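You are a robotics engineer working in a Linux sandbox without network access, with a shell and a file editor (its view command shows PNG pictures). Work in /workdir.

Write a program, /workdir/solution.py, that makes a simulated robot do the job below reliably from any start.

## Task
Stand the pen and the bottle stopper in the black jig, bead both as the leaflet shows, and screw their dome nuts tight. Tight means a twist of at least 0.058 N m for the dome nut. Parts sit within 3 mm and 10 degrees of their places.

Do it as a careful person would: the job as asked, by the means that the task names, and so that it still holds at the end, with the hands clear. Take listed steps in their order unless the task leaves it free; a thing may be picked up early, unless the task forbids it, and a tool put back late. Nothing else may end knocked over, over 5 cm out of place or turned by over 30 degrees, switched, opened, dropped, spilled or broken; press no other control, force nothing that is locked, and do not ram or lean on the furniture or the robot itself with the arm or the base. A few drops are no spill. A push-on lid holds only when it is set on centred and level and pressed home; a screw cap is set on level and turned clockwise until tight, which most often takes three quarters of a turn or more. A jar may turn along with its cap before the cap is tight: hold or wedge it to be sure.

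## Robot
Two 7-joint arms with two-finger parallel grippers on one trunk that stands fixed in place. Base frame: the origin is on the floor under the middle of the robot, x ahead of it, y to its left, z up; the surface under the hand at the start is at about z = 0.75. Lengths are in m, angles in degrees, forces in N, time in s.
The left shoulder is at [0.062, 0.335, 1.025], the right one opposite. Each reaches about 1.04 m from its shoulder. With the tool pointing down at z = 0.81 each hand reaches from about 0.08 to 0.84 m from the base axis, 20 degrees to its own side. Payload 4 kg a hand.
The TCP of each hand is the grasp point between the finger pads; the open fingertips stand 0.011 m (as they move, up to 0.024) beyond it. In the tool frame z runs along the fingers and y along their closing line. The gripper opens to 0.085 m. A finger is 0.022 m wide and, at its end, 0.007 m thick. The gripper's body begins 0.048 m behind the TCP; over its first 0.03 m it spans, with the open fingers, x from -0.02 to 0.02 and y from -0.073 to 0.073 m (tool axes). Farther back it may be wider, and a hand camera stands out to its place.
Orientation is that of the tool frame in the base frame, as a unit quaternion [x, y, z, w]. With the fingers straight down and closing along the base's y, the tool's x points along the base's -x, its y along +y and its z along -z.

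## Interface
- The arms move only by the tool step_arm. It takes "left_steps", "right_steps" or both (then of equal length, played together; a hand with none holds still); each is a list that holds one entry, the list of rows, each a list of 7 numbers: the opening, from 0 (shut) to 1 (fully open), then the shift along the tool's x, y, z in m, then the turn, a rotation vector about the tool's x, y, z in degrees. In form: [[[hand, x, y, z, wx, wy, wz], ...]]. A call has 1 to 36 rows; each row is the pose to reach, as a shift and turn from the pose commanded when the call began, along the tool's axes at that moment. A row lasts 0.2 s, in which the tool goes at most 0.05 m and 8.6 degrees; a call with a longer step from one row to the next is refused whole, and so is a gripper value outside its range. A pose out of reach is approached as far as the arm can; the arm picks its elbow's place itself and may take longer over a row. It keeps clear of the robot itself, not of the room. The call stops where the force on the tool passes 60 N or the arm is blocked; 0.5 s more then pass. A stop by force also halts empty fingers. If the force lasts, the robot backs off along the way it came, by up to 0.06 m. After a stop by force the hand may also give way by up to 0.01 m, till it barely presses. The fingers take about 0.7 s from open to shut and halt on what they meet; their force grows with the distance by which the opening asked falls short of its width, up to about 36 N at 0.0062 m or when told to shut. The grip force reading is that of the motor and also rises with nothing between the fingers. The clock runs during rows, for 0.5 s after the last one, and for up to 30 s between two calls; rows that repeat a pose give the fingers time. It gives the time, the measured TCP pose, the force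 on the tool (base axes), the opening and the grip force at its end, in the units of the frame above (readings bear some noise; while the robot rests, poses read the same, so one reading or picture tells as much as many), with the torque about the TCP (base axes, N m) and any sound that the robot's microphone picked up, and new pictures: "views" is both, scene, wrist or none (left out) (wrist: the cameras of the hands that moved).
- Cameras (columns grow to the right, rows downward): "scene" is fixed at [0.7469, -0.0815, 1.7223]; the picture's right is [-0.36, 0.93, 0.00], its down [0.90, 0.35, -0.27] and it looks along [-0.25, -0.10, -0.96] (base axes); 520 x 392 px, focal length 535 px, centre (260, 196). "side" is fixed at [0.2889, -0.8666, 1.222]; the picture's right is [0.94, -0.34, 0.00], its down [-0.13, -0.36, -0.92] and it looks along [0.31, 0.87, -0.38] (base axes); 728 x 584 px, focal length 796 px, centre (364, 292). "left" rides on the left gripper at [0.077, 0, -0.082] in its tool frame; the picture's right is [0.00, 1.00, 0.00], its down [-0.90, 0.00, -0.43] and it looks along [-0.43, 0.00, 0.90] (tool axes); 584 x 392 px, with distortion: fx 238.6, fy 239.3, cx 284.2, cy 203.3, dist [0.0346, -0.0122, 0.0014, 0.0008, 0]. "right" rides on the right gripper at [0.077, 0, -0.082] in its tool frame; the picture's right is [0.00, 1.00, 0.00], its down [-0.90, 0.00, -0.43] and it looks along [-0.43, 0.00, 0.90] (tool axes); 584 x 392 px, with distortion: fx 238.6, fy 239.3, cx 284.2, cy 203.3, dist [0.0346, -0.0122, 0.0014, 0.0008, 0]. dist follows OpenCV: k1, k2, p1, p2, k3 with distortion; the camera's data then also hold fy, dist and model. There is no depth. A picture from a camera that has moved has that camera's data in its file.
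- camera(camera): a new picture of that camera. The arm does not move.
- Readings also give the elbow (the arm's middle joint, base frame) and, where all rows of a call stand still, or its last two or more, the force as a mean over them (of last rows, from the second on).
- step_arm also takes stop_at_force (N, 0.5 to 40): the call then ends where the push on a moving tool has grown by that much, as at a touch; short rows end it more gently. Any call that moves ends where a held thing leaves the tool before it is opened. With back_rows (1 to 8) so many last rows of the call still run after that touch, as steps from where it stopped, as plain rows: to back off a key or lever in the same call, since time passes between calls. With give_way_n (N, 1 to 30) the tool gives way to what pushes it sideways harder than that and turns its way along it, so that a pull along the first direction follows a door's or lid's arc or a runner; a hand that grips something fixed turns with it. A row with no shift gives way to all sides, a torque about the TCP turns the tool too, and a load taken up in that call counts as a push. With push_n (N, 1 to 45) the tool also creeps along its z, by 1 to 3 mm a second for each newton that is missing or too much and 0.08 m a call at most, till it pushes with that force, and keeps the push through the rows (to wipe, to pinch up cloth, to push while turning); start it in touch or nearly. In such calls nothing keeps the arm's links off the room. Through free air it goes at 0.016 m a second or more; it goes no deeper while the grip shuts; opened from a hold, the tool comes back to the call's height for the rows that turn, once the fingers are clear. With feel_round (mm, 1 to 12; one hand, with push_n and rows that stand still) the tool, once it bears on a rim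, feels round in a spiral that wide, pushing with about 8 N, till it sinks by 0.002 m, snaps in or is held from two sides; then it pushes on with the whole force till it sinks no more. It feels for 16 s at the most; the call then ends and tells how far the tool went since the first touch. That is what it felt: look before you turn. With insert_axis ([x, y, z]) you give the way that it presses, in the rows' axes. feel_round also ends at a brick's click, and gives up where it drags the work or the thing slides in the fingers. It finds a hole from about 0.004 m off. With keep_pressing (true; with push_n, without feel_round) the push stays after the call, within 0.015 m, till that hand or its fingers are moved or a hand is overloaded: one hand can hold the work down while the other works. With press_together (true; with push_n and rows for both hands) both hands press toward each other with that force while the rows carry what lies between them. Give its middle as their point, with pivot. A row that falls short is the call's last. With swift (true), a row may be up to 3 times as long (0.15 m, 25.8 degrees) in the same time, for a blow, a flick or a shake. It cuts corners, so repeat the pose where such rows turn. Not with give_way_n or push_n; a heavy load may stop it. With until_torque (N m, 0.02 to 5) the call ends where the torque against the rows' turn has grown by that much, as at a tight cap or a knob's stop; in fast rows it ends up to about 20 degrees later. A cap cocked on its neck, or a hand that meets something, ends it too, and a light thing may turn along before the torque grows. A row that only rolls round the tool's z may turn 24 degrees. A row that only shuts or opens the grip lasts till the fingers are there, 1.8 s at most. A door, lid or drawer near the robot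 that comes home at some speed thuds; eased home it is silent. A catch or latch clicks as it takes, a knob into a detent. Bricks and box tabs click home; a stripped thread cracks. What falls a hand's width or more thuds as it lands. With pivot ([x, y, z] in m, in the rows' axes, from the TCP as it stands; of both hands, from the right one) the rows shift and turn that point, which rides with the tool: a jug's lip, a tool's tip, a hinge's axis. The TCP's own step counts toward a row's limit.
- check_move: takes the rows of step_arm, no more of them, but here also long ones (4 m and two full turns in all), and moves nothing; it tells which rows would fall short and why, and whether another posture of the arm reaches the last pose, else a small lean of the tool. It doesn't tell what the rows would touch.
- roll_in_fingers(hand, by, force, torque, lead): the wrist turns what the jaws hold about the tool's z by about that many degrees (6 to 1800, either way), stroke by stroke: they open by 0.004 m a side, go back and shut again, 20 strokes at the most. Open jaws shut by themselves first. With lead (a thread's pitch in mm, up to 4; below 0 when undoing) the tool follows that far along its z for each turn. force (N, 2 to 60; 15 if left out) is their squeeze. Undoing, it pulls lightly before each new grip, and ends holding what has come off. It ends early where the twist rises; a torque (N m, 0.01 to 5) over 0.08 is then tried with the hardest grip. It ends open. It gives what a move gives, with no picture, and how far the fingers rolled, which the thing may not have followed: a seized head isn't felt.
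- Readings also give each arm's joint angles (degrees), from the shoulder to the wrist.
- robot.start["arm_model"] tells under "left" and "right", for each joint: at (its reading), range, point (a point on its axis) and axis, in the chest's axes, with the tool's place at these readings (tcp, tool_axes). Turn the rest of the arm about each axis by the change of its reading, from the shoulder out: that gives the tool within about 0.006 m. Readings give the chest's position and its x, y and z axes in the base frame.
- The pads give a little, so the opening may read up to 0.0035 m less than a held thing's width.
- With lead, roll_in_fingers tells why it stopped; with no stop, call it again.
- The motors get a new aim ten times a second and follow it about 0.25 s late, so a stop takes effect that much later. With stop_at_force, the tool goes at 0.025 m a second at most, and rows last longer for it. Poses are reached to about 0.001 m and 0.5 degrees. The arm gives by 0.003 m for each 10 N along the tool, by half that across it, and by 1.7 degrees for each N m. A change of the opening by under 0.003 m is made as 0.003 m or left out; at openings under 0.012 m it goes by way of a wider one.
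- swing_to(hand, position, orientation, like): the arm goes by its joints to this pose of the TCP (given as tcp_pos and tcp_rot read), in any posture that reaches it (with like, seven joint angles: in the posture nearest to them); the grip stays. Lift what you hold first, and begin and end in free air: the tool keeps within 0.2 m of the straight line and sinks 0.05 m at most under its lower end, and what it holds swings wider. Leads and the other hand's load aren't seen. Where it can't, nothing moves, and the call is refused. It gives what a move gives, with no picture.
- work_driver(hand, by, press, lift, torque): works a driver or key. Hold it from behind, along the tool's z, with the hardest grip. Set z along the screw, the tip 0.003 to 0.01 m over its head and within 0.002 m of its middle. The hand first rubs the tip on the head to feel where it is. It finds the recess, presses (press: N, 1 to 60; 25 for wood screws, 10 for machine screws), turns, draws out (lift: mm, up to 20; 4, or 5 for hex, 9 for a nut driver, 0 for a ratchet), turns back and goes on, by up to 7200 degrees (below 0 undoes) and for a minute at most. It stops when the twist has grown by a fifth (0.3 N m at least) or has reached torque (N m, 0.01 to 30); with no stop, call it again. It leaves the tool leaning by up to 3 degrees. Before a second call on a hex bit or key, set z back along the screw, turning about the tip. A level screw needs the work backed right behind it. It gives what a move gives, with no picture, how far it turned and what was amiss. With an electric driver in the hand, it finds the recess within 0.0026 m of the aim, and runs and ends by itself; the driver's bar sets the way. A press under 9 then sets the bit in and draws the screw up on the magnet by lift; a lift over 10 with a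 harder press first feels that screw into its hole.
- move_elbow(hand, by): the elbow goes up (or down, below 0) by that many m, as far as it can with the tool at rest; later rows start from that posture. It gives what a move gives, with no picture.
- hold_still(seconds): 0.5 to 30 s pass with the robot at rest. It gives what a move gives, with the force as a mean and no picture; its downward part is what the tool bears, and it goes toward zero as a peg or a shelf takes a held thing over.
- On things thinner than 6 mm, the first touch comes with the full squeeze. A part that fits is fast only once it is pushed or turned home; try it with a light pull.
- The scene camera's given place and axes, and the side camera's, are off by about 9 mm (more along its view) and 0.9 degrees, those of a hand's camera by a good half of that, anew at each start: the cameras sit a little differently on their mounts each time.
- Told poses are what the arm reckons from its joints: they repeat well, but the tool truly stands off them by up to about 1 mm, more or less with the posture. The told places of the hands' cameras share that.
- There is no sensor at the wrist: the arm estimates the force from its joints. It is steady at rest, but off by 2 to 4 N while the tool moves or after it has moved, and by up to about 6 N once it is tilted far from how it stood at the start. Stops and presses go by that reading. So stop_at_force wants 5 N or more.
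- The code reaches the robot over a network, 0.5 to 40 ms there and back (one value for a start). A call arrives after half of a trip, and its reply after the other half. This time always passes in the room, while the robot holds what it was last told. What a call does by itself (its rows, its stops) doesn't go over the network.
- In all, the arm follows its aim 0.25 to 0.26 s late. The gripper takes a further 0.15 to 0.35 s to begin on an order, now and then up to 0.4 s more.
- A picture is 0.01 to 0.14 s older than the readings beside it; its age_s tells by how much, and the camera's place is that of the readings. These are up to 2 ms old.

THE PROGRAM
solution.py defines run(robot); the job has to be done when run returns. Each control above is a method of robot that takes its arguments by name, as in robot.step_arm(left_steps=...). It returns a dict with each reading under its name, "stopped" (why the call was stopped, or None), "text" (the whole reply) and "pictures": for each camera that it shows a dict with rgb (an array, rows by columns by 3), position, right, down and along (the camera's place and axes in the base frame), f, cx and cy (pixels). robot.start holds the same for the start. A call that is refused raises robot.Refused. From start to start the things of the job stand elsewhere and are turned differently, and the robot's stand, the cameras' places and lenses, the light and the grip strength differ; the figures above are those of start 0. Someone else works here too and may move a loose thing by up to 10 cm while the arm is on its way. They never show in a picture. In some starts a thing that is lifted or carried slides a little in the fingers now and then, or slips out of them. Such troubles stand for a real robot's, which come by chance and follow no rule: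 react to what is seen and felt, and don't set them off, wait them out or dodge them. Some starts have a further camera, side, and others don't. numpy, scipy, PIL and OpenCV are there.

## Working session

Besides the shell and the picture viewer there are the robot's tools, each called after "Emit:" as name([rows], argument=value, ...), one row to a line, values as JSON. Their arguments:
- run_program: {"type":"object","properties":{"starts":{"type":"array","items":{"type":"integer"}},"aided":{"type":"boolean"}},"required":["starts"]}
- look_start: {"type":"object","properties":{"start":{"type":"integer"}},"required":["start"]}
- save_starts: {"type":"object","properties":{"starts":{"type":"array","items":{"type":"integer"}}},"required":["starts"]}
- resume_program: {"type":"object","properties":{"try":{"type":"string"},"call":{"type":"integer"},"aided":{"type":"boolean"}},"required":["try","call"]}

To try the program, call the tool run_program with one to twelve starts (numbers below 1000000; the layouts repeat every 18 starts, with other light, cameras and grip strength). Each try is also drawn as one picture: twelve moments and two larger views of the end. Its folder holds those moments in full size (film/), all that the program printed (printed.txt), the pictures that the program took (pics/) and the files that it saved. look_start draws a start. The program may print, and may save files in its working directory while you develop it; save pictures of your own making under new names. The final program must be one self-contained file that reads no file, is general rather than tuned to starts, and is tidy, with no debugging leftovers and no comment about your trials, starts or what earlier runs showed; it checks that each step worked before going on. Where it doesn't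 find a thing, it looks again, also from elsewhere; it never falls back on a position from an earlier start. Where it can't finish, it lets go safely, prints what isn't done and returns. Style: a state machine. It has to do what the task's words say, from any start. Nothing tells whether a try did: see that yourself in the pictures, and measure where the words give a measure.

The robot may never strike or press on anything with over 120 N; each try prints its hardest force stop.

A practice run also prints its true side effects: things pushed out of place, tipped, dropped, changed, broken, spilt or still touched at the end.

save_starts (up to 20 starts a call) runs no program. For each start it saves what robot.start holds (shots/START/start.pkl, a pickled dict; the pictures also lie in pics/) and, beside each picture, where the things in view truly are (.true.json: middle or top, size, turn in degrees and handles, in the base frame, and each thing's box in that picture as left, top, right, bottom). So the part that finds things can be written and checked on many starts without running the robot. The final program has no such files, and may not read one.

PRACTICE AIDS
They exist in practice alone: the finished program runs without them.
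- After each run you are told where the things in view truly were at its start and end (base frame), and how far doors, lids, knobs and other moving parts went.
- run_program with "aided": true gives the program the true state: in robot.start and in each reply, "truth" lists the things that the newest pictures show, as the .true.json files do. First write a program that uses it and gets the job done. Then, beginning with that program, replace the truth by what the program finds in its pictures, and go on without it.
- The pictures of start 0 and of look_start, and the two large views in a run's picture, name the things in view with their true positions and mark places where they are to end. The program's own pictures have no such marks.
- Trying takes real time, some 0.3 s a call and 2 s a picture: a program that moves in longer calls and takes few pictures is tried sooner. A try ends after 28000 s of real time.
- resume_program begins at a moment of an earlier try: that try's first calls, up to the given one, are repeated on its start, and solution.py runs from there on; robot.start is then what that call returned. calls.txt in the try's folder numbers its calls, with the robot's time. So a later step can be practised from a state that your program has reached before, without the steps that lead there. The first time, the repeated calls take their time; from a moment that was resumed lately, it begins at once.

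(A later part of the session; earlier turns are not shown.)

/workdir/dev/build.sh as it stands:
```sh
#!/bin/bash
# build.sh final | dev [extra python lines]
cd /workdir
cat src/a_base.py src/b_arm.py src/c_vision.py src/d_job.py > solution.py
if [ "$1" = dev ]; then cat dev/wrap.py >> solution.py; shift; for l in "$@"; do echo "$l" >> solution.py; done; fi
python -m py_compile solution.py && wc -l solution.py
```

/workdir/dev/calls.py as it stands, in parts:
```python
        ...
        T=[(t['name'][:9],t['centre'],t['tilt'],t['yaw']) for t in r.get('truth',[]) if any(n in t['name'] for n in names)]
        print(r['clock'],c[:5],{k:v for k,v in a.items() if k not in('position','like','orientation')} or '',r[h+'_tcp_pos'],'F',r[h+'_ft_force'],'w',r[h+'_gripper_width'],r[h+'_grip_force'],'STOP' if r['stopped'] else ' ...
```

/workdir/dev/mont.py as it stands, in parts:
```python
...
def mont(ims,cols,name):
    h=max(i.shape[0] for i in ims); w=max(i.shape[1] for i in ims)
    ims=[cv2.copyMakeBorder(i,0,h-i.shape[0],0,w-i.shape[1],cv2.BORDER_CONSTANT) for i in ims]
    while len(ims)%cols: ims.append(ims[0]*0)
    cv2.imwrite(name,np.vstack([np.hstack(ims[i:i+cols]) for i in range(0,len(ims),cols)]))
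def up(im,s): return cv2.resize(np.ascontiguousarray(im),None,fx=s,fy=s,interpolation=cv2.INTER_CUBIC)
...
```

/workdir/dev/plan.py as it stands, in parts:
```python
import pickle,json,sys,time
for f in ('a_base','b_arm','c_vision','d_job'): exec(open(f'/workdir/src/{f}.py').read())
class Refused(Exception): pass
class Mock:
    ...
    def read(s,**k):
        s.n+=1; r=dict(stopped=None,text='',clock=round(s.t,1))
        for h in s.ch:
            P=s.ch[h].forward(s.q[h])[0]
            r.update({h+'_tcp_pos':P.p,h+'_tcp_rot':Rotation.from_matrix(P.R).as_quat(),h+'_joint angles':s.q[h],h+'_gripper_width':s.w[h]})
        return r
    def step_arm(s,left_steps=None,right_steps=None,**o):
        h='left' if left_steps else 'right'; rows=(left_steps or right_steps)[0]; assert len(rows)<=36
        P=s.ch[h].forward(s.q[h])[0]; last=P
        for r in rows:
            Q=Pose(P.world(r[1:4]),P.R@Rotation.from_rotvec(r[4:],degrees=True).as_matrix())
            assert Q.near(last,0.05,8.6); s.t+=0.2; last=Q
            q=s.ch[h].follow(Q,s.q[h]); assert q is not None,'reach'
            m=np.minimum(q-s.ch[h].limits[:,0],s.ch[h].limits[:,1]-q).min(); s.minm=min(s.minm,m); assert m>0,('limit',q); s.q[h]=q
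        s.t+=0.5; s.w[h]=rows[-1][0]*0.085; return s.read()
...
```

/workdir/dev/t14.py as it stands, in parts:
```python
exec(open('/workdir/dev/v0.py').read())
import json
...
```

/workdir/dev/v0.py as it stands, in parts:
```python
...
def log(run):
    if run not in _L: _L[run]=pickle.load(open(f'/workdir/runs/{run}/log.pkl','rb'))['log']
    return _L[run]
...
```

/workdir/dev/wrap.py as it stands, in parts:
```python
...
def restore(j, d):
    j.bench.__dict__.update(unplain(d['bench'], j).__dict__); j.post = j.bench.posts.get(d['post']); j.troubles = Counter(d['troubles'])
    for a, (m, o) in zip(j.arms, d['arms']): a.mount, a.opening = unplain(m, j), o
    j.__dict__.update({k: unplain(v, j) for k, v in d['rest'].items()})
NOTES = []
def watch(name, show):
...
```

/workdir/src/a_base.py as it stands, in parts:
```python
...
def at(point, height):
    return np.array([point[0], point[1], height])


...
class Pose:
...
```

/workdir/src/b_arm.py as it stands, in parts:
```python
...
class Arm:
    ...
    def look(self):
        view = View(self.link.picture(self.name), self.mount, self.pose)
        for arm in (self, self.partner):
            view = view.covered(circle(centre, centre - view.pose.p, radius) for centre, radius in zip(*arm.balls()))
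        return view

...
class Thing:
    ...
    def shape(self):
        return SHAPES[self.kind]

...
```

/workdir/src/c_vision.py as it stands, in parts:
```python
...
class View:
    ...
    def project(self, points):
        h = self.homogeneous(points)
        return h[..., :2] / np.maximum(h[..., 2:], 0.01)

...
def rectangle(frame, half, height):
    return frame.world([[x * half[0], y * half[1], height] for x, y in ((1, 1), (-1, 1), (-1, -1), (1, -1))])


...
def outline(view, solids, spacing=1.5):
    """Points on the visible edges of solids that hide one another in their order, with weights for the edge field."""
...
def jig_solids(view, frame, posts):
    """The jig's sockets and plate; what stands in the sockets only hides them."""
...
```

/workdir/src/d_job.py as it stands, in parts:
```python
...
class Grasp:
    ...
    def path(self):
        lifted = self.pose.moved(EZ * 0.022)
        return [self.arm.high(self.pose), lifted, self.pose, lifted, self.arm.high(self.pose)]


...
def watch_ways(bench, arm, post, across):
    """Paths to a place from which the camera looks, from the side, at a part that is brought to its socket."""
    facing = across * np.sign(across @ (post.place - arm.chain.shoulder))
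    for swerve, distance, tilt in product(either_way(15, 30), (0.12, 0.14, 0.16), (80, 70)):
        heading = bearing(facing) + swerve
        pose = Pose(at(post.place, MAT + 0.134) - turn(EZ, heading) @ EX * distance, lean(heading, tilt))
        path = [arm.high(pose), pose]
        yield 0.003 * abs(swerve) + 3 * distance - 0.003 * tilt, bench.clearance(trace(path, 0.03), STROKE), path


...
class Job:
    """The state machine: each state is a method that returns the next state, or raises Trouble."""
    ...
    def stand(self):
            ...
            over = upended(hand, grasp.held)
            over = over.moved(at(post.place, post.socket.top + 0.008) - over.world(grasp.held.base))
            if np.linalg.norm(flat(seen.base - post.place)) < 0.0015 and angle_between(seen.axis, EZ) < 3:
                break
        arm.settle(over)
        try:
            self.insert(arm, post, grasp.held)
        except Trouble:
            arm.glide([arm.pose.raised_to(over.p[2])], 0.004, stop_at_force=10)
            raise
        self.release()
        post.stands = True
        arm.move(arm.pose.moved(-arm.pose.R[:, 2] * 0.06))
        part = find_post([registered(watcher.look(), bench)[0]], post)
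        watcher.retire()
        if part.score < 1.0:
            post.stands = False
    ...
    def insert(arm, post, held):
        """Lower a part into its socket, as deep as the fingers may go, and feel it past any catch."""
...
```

```bash
cd /workdir && sed -i 's/(0.12, 0.14, 0.16), (80, 70)/(0.14, 0.16, 0.18), (80, 70)/' src/d_job.py && python dev/plan.py 0 17 && dev/build.sh dev "STOP = lambda job, state: state is State.CHOOSE and sum(len(p.beads) for p in job.bench.posts.values()) >= 2 or sum(job.troubles.values()) > 1"
```

```text
0 t 380 swings 9 26 margin 8 13s
    pen r roll 3 tilt 45 gap 4 hd 40 one True loadgap 36 watch -65 0.14 og 5
    stopper r roll 10 tilt 46 gap 12 hd 33 one True loadgap 62 watch -57 0.14 og 7 ['T r lean 0.0 hold -30', 'T r lean 0.0 hold -20']
17 t 394 swings 10 31 margin 7 13s
    pen r roll 6 tilt 45 gap 3 hd 46 one True loadgap 50 watch -44 0.14 og 5
    stopper r roll 10 tilt 46 gap 12 hd 40 one True loadgap 62 watch -50 0.14 og 7 ['T l lean 0.0 hold 20', 'T l lean 2.5 hold 30']
1744 solution.py
```

Emit:
run_program(starts=[17,4], aided=true)

```text
start 17: the program crashed; ended at 82 s after 35 calls; force stops 0; side effects: none; picture: runs/017_start17/film.png
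truly, at the start (base frame, m): pen blank middle [0.776, 0.085, 0.794], turned 0.0 degrees; round pink bead middle [0.67, -0.055, 0.783], turned -90.0 degrees; gold spacer middle [0.766, 0.215, 0.78], turned -90.0 degrees; faceted white bead middle [0.695, 0.27, 0.783], turned -90.0 degrees; gold spacer middle [0.647, -0.11, 0.78], turned -90.0 degrees; round purple bead middle [0.743, 0.27, 0.783], turned -90.0 degrees; silver spacer middle [0.622, -0.055, 0.78], turned -90.0 degrees; bottle stopper middle [0.612, 0.072, 0.794], turned -177.0 degrees; silver spacer middle [0.67, 0.215, 0.78], turned -90.0 degrees; round teal bead middle [0.622, 0.215, 0.783], turned -90.0 degrees; gold spacer middle [0.695, -0.11, 0.78], turned -90.0 degrees; faceted blue bead middle [0.718, 0.215, 0.783], turned -90.0 degrees; gold spacer middle [0.743, -0.11, 0.78], turned -90.0 degrees; round yellow bead middle [0.718, -0.055, 0.783], turned -90.0 degrees; dome nut middle [0.647, 0.27, 0.784], turned -90.0 degrees; dome nut middle [0.766, -0.055, 0.784], turned -90.0 degrees
truly, at the end (base frame, m): pen blank middle [0.776, 0.085, 0.794], turned 0.0 degrees; round pink bead middle [0.67, -0.055, 0.783], turned -90.0 degrees; gold spacer middle [0.766, 0.215, 0.78], turned -90.0 degrees; faceted white bead middle [0.695, 0.27, 0.783], turned -90.0 degrees; gold spacer middle [0.647, -0.11, 0.78], turned -90.0 degrees; round purple bead middle [0.743, 0.27, 0.783], turned -90.0 degrees; silver spacer middle [0.622, -0.055, 0.78], turned -90.0 degrees; bottle stopper middle [0.612, 0.072, 0.794], turned -177.0 degrees; silver spacer middle [0.67, 0.215, 0.78], turned -90.0 degrees; round teal bead middle [0.622, 0.215, 0.783], turned -90.0 degrees; gold spacer middle [0.695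, -0.11, 0.78], turned -90.0 degrees; faceted blue bead middle [0.718, 0.215, 0.783], turned -90.0 degrees; gold spacer middle [0.743, -0.11, 0.78], turned -90.0 degrees; round yellow bead middle [0.718, -0.055, 0.783], turned -90.0 degrees; dome nut middle [0.647, 0.27, 0.784], turned -90.0 degrees; dome nut middle [0.766, -0.055, 0.784], turned -90.0 degrees
0 54 orient  tray [694.0, 77.0] -0.0 s2.3 | cal [0.6, 1.3, -4.0] [-0.5, -0.25, 0.06] n14 | cal [1.9, -0.2, -0.6] [-0.49, -0.32, -0.35] n11 (10s)
23 67 survey pen~:2.8(3) stop~:2.3(1) silv:3.5(3) gold:3.5(4) silv:3.7(1) gold:3.3(4) gold:3.5(4) whit:4.0(2) teal:3.3(1) yell:2.8(3) gold:3.2(2) pink:2.7(3) purp:2.9(2) nut:2.0(1) blue:3.1(2) nut:2.3(3) jig [694.0, 80.8] 0.5 s2.0 (3s)
28 67 choose == pen pen right [775.0, 88.0, 794.0]  (0s)
Traceback (most recent call last):
  File "solution.py", line 1732, in run
    new = job.advance(state); x = ''
  File "solution.py", line 1276, in advance
    return getattr(self, state.value)()
           ~~~~~~~~~~~~~~~~~~~~~~~~~~^^
  File "solution.py", line 1418, in locate
    things = [thing] * (thing.score > 1.2)
             ~~~~~~~~^~~~~~~~~~~~~~~~~~~~~
TypeError: can't multiply sequence by non-int of type 'numpy.bool'

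start 4: the program crashed; ended at 82 s after 35 calls; force stops 0; side effects: none; picture: runs/017_start4/film.png
truly, at the start (base frame, m): pen blank middle [0.726, -0.115, 0.794], turned 0.0 degrees; round pink bead middle [0.62, -0.255, 0.783], turned -90.0 degrees; gold spacer middle [0.716, 0.015, 0.78], turned -90.0 degrees; faceted white bead middle [0.645, 0.07, 0.783], turned -90.0 degrees; gold spacer middle [0.597, -0.31, 0.78], turned -90.0 degrees; round purple bead middle [0.693, 0.07, 0.783], turned -90.0 degrees; silver spacer middle [0.572, -0.255, 0.78], turned -90.0 degrees; bottle stopper middle [0.562, -0.128, 0.794], turned -177.0 degrees; silver spacer middle [0.62, 0.015, 0.78], turned -90.0 degrees; round teal bead middle [0.572, 0.015, 0.783], turned -90.0 degrees; gold spacer middle [0.645, -0.31, 0.78], turned -90.0 degrees; faceted blue bead middle [0.668, 0.015, 0.783], turned -90.0 degrees; gold spacer middle [0.693, -0.31, 0.78], turned -90.0 degrees; round yellow bead middle [0.668, -0.255, 0.783], turned -90.0 degrees; dome nut middle [0.597, 0.07, 0.784], turned -90.0 degrees; dome nut middle [0.716, -0.255, 0.784], turned -90.0 degrees
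truly, at the end (base frame, m): pen blank middle [0.726, -0.115, 0.794], turned 0.0 degrees; round pink bead middle [0.62, -0.255, 0.783], turned -90.0 degrees; gold spacer middle [0.716, 0.015, 0.78], turned -90.0 degrees; faceted white bead middle [0.645, 0.07, 0.783], turned -90.0 degrees; gold spacer middle [0.597, -0.31, 0.78], turned -90.0 degrees; round purple bead middle [0.693, 0.07, 0.783], turned -90.0 degrees; silver spacer middle [0.572, -0.255, 0.78], turned -90.0 degrees; bottle stopper middle [0.562, -0.128, 0.794], turned -177.0 degrees; silver spacer middle [0.62, 0.015, 0.78], turned -90.0 degrees; round teal bead middle [0.572, 0.015, 0.783], turned -90.0 degrees; gold spacer middle [0.645, -0.31, 0.78], turned -90.0 degrees; faceted blue bead middle [0.668, 0.015, 0.783], turned -90.0 degrees; gold spacer middle [0.693, -0.31, 0.78], turned -90.0 degrees; round yellow bead middle [0.668, -0.255, 0.783], turned -90.0 degrees; dome nut middle [0.597, 0.07, 0.784], turned -90.0 degrees; dome nut middle [0.716, -0.255, 0.784], turned -90.0 degrees
0 52 orient  tray [637.0, -118.0] 0.1 s2.4 | cal [0.6, -2.5, -4.6] [0.33, 0.13, 0.18] n12 | cal [-2.7, 4.8, -7.6] [0.87, 0.01, -0.26] n11 (10s)
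23 65 survey pen~:2.7(2) stop~:1.7(2) gold:2.9(2) gold:2.7(2) gold:2.6(1) silv:3.2(2) whit:3.7(1) gold:3.0(2) silv:2.4(2) nut:2.4(1) blue:3.0(1) teal:2.8(1) purp:2.6(1) yell:2.1(2) pink:2.1(2) nut:2.0(3) jig [645.0, -120.4] -0.0 s1.9 (4s)
28 65 choose == pen pen right [728.0, -116.0, 794.0]  (0s)
Traceback (most recent call last):
  File "solution.py", line 1732, in run
    new = job.advance(state); x = ''
  File "solution.py", line 1276, in advance
    return getattr(self, state.value)()
           ~~~~~~~~~~~~~~~~~~~~~~~~~~^^
  File "solution.py", line 1418, in locate
    things = [thing] * (thing.score > 1.2)
             ~~~~~~~~^~~~~~~~~~~~~~~~~~~~~
TypeError: can't multiply sequence by non-int of type 'numpy.bool'
```

```bash
cd /workdir && sed -i 's/things = \[thing\] \* (thing.score > 1.2)/things = [thing] if thing.score > 1.2 else []/' src/d_job.py && dev/build.sh dev "STOP = lambda job, state: state is State.CHOOSE and sum(len(p.beads) for p in job.bench.posts.values()) >= 2 or sum(job.troubles.values()) > 1"
```

```text
1744 solution.py
```

Emit:
run_program(starts=[17,4], aided=true)

```text
start 17: the program ran to its end; ended at 123 s after 55 calls; force stops 0; side effects: bd jig is still touched; picture: runs/018_start17/film.png
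truly, at the start (base frame, m): pen blank middle [0.776, 0.085, 0.794], turned 0.0 degrees; round pink bead middle [0.67, -0.055, 0.783], turned -90.0 degrees; gold spacer middle [0.766, 0.215, 0.78], turned -90.0 degrees; faceted white bead middle [0.695, 0.27, 0.783], turned -90.0 degrees; gold spacer middle [0.647, -0.11, 0.78], turned -90.0 degrees; round purple bead middle [0.743, 0.27, 0.783], turned -90.0 degrees; silver spacer middle [0.622, -0.055, 0.78], turned -90.0 degrees; bottle stopper middle [0.612, 0.072, 0.794], turned -177.0 degrees; silver spacer middle [0.67, 0.215, 0.78], turned -90.0 degrees; round teal bead middle [0.622, 0.215, 0.783], turned -90.0 degrees; gold spacer middle [0.695, -0.11, 0.78], turned -90.0 degrees; faceted blue bead middle [0.718, 0.215, 0.783], turned -90.0 degrees; gold spacer middle [0.743, -0.11, 0.78], turned -90.0 degrees; round yellow bead middle [0.718, -0.055, 0.783], turned -90.0 degrees; dome nut middle [0.647, 0.27, 0.784], turned -90.0 degrees; dome nut middle [0.766, -0.055, 0.784], turned -90.0 degrees
truly, at the end (base frame, m): pen blank middle [0.776, 0.085, 0.794], turned 0.0 degrees; round pink bead middle [0.67, -0.055, 0.783], turned -90.0 degrees; gold spacer middle [0.766, 0.215, 0.78], turned -90.0 degrees; faceted white bead middle [0.695, 0.27, 0.783], turned -90.0 degrees; gold spacer middle [0.647, -0.11, 0.78], turned -90.0 degrees; round purple bead middle [0.743, 0.27, 0.783], turned -90.0 degrees; silver spacer middle [0.622, -0.055, 0.78], turned -90.0 degrees; bottle stopper middle [0.612, 0.072, 0.794], turned -179.0 degrees; silver spacer middle [0.67, 0.215, 0.78], turned -90.0 degrees; round teal bead middle [0.622, 0.215, 0.783], turned -90.0 degrees; gold spacer middle [0.695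, -0.11, 0.78], turned -90.0 degrees; faceted blue bead middle [0.718, 0.215, 0.783], turned -90.0 degrees; gold spacer middle [0.743, -0.11, 0.78], turned -90.0 degrees; round yellow bead middle [0.718, -0.055, 0.783], turned -90.0 degrees; dome nut middle [0.647, 0.27, 0.784], turned -90.0 degrees; dome nut middle [0.766, -0.055, 0.784], turned -90.0 degrees
0 54 orient  tray [694.0, 77.0] 0.1 s2.4 | cal [0.5, 1.4, -4.4] [-0.46, -0.13, -0.09] n14 | cal [2.3, 0.3, 1.0] [-0.48, -0.43, -0.31] n11 (10s)
23 67 survey pen~:3.1(2) stop~:2.1(0) silv:3.5(2) silv:3.7(1) gold:3.7(2) gold:3.3(3) gold:3.5(3) whit:3.9(1) gold:3.4(2) yell:2.9(2) pink:2.9(2) teal:3.3(1) purp:2.9(2) blue:3.2(2) nut:2.1(1) nut:1.9(3) jig [693.5, 80.0] 0.1 s2.1 (4s)
28 67 choose == pen pen right [775.0, 87.0, 794.0]  (0s)
28 83 locate s2.7 err [0.2, 0.5, -0.5] tilt 90 long [0.5, -1.6, 0.8] t2.3 s2.7 err [0.2, 0.5, -0.5] tilt 90 (2s)
pick: something is in the way of the fingers at the pen
35 89 pick w 0.0312 feel -2.2 (0s)
38 89 recover   (0s)
38 102 survey pen~:3.1(1) stop~:2.4(1) gold:2.8(2) gold:2.7(1) nut:2.4(2) silv:3.9(1) gold:3.5(2) whit:4.0(1) silv:3.2(2) teal:3.0(1) gold:3.4(3) gold:2.5(55) blue:3.0(1) purp:2.9(2) pink:2.6(2) nut:1.7(1) jig [-0.5, -0.1] 0.7 s1.8 (3s)
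45 102 choose == pen pen right [775.0, 86.0, 794.0]  (0s)
45 116 locate s2.7 err [0.1, 0.4, 0.0] tilt 90 long [0.5, -0.7, 0.5] t1.0 s2.7 err [0.1, 0.4, 0.0] tilt 90 (2s)
pick: something is in the way of the fingers at the pen
52 123 pick w 0.0312 feel -3.1 (0s)

start 4: the program ran to its end; ended at 236 s after 116 calls; force stops 0; side effects: bd pen bead0 is still touched; picture: runs/018_start4/film.png
truly, at the start (base frame, m): pen blank middle [0.726, -0.115, 0.794], turned 0.0 degrees; round pink bead middle [0.62, -0.255, 0.783], turned -90.0 degrees; gold spacer middle [0.716, 0.015, 0.78], turned -90.0 degrees; faceted white bead middle [0.645, 0.07, 0.783], turned -90.0 degrees; gold spacer middle [0.597, -0.31, 0.78], turned -90.0 degrees; round purple bead middle [0.693, 0.07, 0.783], turned -90.0 degrees; silver spacer middle [0.572, -0.255, 0.78], turned -90.0 degrees; bottle stopper middle [0.562, -0.128, 0.794], turned -177.0 degrees; silver spacer middle [0.62, 0.015, 0.78], turned -90.0 degrees; round teal bead middle [0.572, 0.015, 0.783], turned -90.0 degrees; gold spacer middle [0.645, -0.31, 0.78], turned -90.0 degrees; faceted blue bead middle [0.668, 0.015, 0.783], turned -90.0 degrees; gold spacer middle [0.693, -0.31, 0.78], turned -90.0 degrees; round yellow bead middle [0.668, -0.255, 0.783], turned -90.0 degrees; dome nut middle [0.597, 0.07, 0.784], turned -90.0 degrees; dome nut middle [0.716, -0.255, 0.784], turned -90.0 degrees
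truly, at the end (base frame, m): pen blank middle [0.645, -0.078, 0.866], turned 42.0 degrees; round pink bead middle [0.611, -0.056, 0.967], turned -77.0 degrees; gold spacer middle [0.716, 0.015, 0.78], turned -90.0 degrees; faceted white bead middle [0.645, 0.07, 0.783], turned -90.0 degrees; gold spacer middle [0.597, -0.31, 0.78], turned -90.0 degrees; round purple bead middle [0.693, 0.07, 0.783], turned -90.0 degrees; silver spacer middle [0.572, -0.255, 0.78], turned -90.0 degrees; bottle stopper middle [0.645, -0.163, 0.858], turned 15.0 degrees; silver spacer middle [0.62, 0.015, 0.78], turned -90.0 degrees; round teal bead middle [0.572, 0.015, 0.783], turned -90.0 degrees; gold spacer middle [0.645, -0.31, 0.78], turned -90.0 degrees; faceted blue bead middle [0.668, 0.015, 0.783], turned -90.0 degrees; gold spacer middle [0.693, -0.31, 0.78], turned -90.0 degrees; round yellow bead middle [0.668, -0.255, 0.783], turned -90.0 degrees; dome nut middle [0.597, 0.07, 0.784], turned -90.0 degrees; dome nut middle [0.716, -0.255, 0.784], turned -90.0 degrees
0 52 orient  tray [637.0, -118.0] 0.0 s2.5 | cal [0.3, -2.7, -4.8] [0.22, 0.23, 0.08] n12 | cal [-3.0, 4.5, -7.7] [0.74, 0.18, -0.23] n11 (10s)
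23 65 survey pen~:3.0(2) stop~:2.1(2) gold:2.9(3) silv:3.3(2) gold:2.5(3) gold:3.1(1) gold:2.8(3) silv:2.5(2) whit:3.6(1) blue:3.0(1) teal:2.8(2) nut:2.2(1) purp:2.6(2) pink:2.2(3) yell:2.1(3) nut:2.0(3) jig [645.5, -120.8] -0.1 s1.7 (4s)
28 65 choose == pen pen right [728.0, -116.0, 794.0]  (0s)
28 82 locate s1.6 err [0.5, 0.0, 0.8] tilt 90 long [-1.5, 1.2, 0.6] t0.4 s1.6 err [0.5, 0.0, 0.8] tilt 90 (2s)
35 90 pick w 0.0108 feel -0.0 (0s)
39 123 stand  reg [-1.0, -0.6, 0.0] s2.4 | long [1.4, 1.0, 0.2] t1.8 s2.0 err [-0.0, 0.3, 1.5] tilt 2 | feel -0.4 | reg [-0.9, -0.5, -0.1] s2.0 | post tip [6.6, -8.7] z 2.4 s2.0 err [4.3, -6.1, 2.3] tilt 0 (1s)
55 123 choose == stopper stopper right [562.0, -130.0, 794.0]  (0s)
55 130 locate s1.6 err [0.6, -1.3, 0.0] tilt 90 long [0.1, 1.1, 0.8] t1.4 s1.6 err [0.6, -1.3, 0.0] tilt 90 (1s)
59 139 pick w 0.0236 feel -0.0 (0s)
64 175 stand  reg [-0.8, -0.3, -0.1] s1.8 | long [1.3, 0.7, 1.0] t1.6 s1.9 err [-0.0, 0.9, 1.7] tilt 2 | reg [-0.8, -0.4, 0.1] s1.7 | long [-0.1, -0.0, 0.3] t0.2 s1.6 err [0.9, 0.3, 1.7] tilt 1 | feel -3.2 | reg [-0.7, -0.2, -0.2] s1.2 | post tip [2.1, -3.7] z 1.5 s2.1 err [2.0, -2.7, -0.5] tilt 0 (1s)
83 175 choose == pen pink right [621.0, -257.0, 784.0]  (0s)
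83 188 locate s2.8 err [-0.4, -0.4, 0.5] tilt 0  (1s)
88 196 pick w 0.0184 feel --0.2 (0s)
thread: the jig is not to be seen
92 200 thread  jig [6.2, 2.8] 0.4 s0.7 (0s)
96 208 recover  feel -0.4 (0s)
99 215 survey gold:2.4(1) gold:2.4(1) nut:2.1(1) silv:3.8(1) gold:3.3(1) whit:3.6(1) nut:2.1(2) silv:2.3(2) blue:2.6(1) teal:2.4(1) purp:2.6(1) yell:1.6(3) pink:2.0(3) jig [0.1, -1.0] 0.6 s1.2 | jig [-0.3, -0.3] 0.3 s1.1 (2s)
104 215 choose == pen pink right [620.0, -258.0, 784.0]  (0s)
104 223 locate s2.9 err [-0.8, -0.8, 0.5] tilt 0  (1s)
107 232 pick w 0.0184 feel --0.5 (0s)
thread: the jig is not to be seen
112 236 thread  jig [-1.7, 0.1] 1.8 s0.7 (0s)
```

```bash
cd /workdir && cat > dev/v1.py <<'E'
import pickle,sys,time; sys.path.insert(0,'/workdir/dev')
from mont import *
for f in ('a_base','b_arm','c_vision','d_job'): exec(open(f'/workdir/src/{f}.py').read())
_w=open('/workdir/dev/wrap.py').read(); exec(_w[:_w.index('NOTES = []')])
_L={}
def log(run):
    if run not in _L: _L[run]=pickle.load(open(f'/workdir/runs/{run}/log.pkl','rb'))
    return _L[run]
class Replay:
    def __init__(s,run,e):
        n=int(run.split('start')[1]); s.start=dict(pickle.load(open(f'/workdir/shots/{n%18}/start.pkl','rb'))); s.start.update(e['read']); s.e=e
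    def camera(s,camera): return dict(pictures={camera:dict(s.e['pic'],rgb=cv2.imdecode(s.e['pic']['rgb'],1))})
def entry(run,n): return [e for e in log(run)['views'] if e['n']==n][0]
def load(run,n):
    e=entry(run,n); j=Job(Replay(run,e)); restore(j,e['snap']); a=[a for a in j.arms if a.name==e['cam']][0]
    return a.look(),j
def views(run,*states): return [e['n'] for e in log(run)['views'] if not states or e['state'] in states]
def truth(run,n,kind,p=None):
    c=[t for t in entry(run,n)['truth'] or [] if kind in t['name'].split()]
    return min(c,key=lambda t:0 if p is None else np.linalg.norm(np.array(t['centre'])-p),default=None)
def overlay(v,solids=(),centre=None,r=25,s=5,label='',mask=False):
    im=np.clip(v.colour[:,:,::-1],0,255).astype(np.uint8).copy()
    if mask: im[cv2.morphologyEx(v.free,cv2.MORPH_GRADIENT,np.ones((2,2)))>0]=(255,0,255)
    if centre is None: x0=y0=0
    else:
        u,w=v.project(centre); x0=int(np.clip(u-r,0,im.shape[1]-2*r)); y0=int(np.clip(w-r,0,im.shape[0]-2*r)); im=im[y0:y0+2*r,x0:x0+2*r]
    im=up(im,s)
    for S in solids:
        P,W=outline(v,S)
        for (a,b),w in zip(v.project(P),W):
            c=(int((a-x0+0.5)*s),int((b-y0+0.5)*s))
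            if abs(c[0])<1e4 and abs(c[1])<1e4: cv2.rectangle(im,(c[0]-(s>3),c[1]-(s>3)),c,(0,255,0) if not w[2:].any() else (0,0,255),-1)
    cv2.putText(im,label,(3,14),0,0.45,(0,0,0),3); cv2.putText(im,label,(3,14),0,0.45,(255,255,255),1)
    return im
def calls(run,a,b):
    for n,st,c,ar,r in log(run)['calls']:
        if a<=n<=b and c!='camera':
            h='left' if 'left_steps' in ar or ar.get('hand')=='left' else 'right'
            print(n,st,c,h[0],{k:v for k,v in ar.items() if k in('stop_at_force','push_n')},r['clock'],r[h+'_tcp_pos'],r[h+'_ft_force'],r[h+'_gripper_width'],(r['stopped'] or '')[:60])
E
cat > dev/t15.py <<'E'
exec(open('/workdir/dev/v1.py').read())
calls('018_start17',34,38); calls('018_start4',76,82); ims=[]
run='018_start4'
for n in views(run,'thread')[:2]+views(run,'stand')[-2:]+views(run,'survey')[-2:]:
    v,j=load(run,n); ims.append(overlay(v,[jig_solids(v,j.bench.jig,j.bench.posts.values())],s=1,label=str(n),mask=True))
mont(ims,3,'/workdir/v/a.png')
E
python dev/t15.py; ls runs/018_start17/film
```

```text
34 locate step_arm r {} 82.7 [0.7488, 0.0864, 0.8788] [1.0, 0.5, 3.1] 0.0312 
36 pick step_arm r {} 85.2 [0.7741, 0.1025, 0.8296] [1.3, 0.4, 4.0] 0.0312 
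37 pick step_arm r {} 86.2 [0.7743, 0.1022, 0.8302] [1.8, 1.0, 3.4] 0.0312 
38 pick step_arm r {'stop_at_force': 6} 89.3 [0.7744, 0.103, 0.8103] [3.7, 1.3, 6.6] 0.0312 
76 stand step_arm r {'stop_at_force': 12} 163.6 [0.6342, -0.1673, 0.8647] [1.2, 1.5, 3.9] 0.0236 
77 stand step_arm r {} 165.3 [0.6342, -0.1672, 0.8646] [0.2, 0.5, 0.3] 0.0416 
78 stand step_arm r {} 166.4 [0.5957, -0.1879, 0.9038] [0.1, 0.5, -0.7] 0.0416 
80 stand step_arm l {} 167.7 [0.5832, -0.0383, 0.9988] [-2.8, -1.5, -0.2] 0.0852 
81 stand step_arm l {} 169.0 [0.5024, 0.0203, 1.0483] [-1.9, -0.6, -0.5] 0.0852 
82 stand swing_to l {} 171.8 [0.5323, 0.2126, 1.0383] [-0.9, -0.7, 0.5] 0.0852 
00_0s.png
01_12s.png
02_20s.png
03_33s.png
04_50s.png
05_61s.png
06_74s.png
07_79s.png
08_93s.png
09_107s.png
10_115s.png
11_123s.png
```

View /workdir/v/a.png

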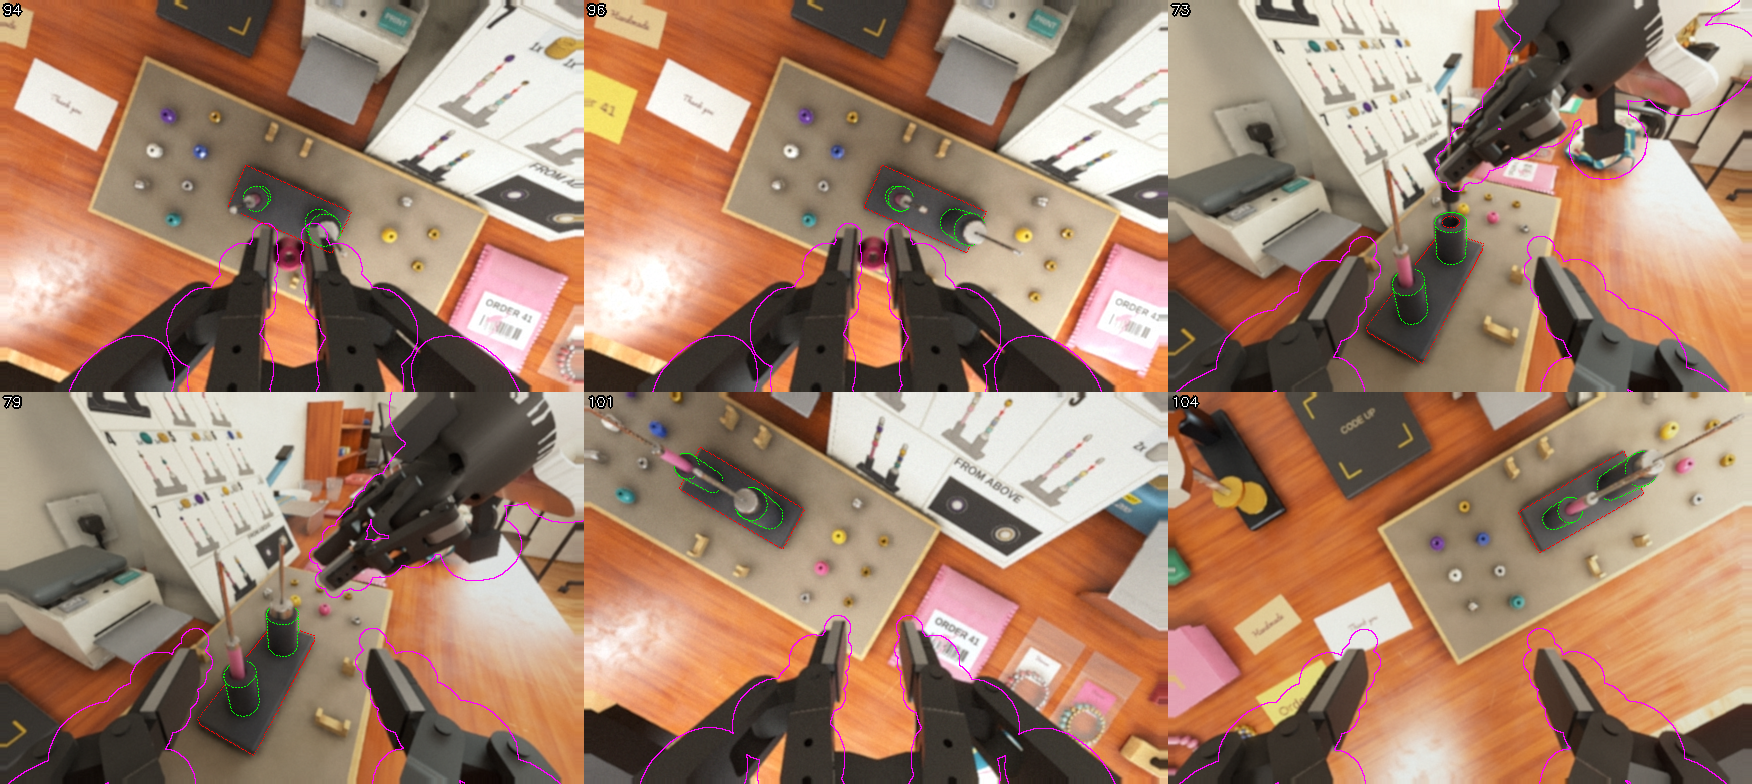

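View /workdir/runs/018_start17/film.png

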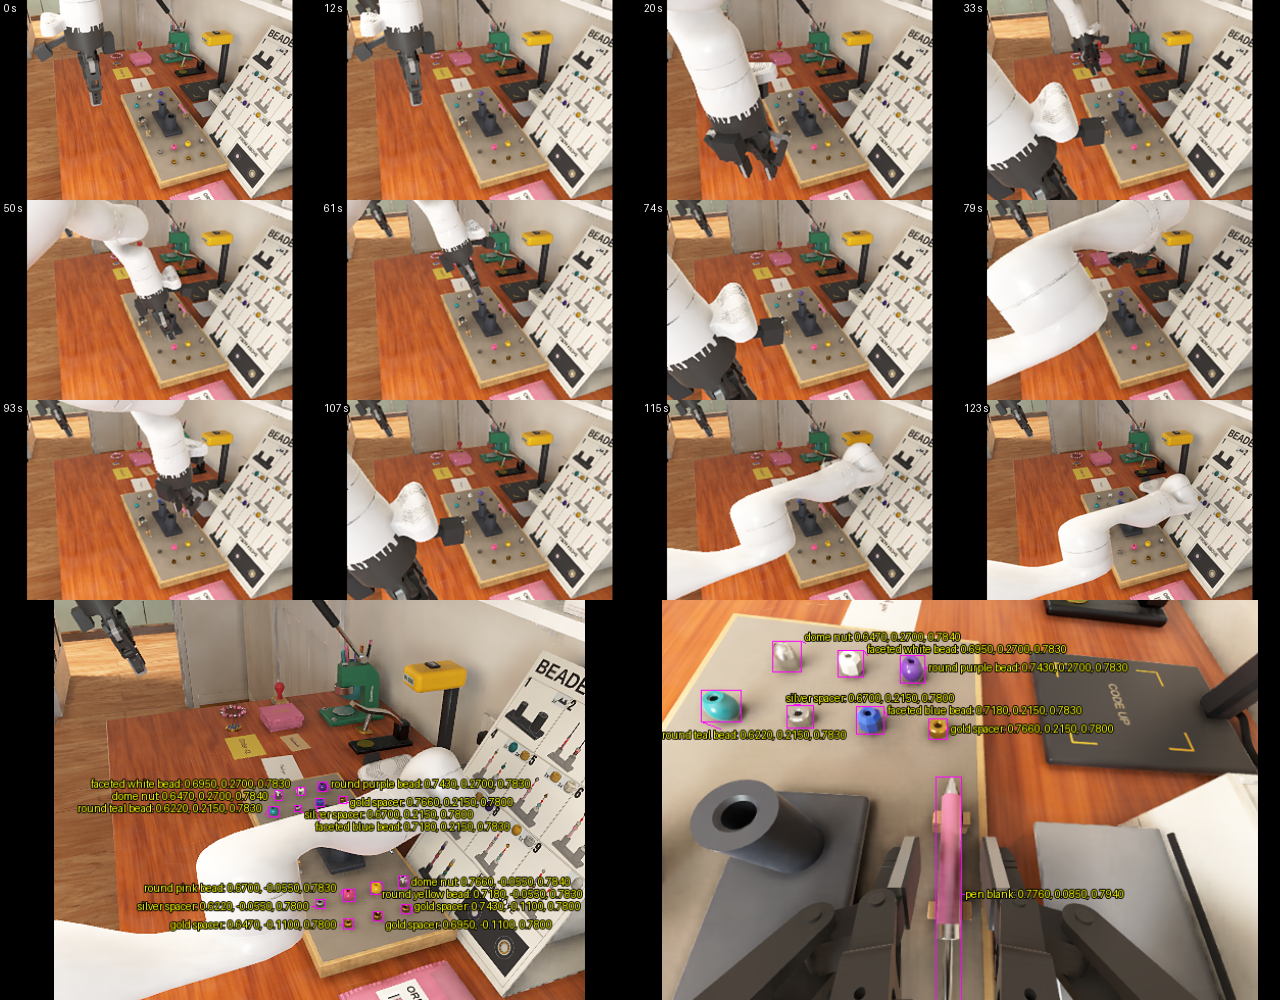

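```bash
cd /workdir && cat > dev/t15.py <<'E'
exec(open('/workdir/dev/v1.py').read())
ims=[]
run='018_start4'
for n in views(run,'thread')[:2]+views(run,'survey')[-2:]:
    v,j=load(run,n); F=Pose(np.array([.645,-.12,0]),np.eye(3)); ims.append(overlay(v,[],at(F.p,0.8),90,2.6,str(n))); ims.append(overlay(v,[jig_solids(v,F,j.bench.posts.values())],at(F.p,0.8),90,2.6,str(n)))
mont(ims,4,'/workdir/v/a.png')
E
python dev/t15.py
```

```text
(no output)
```

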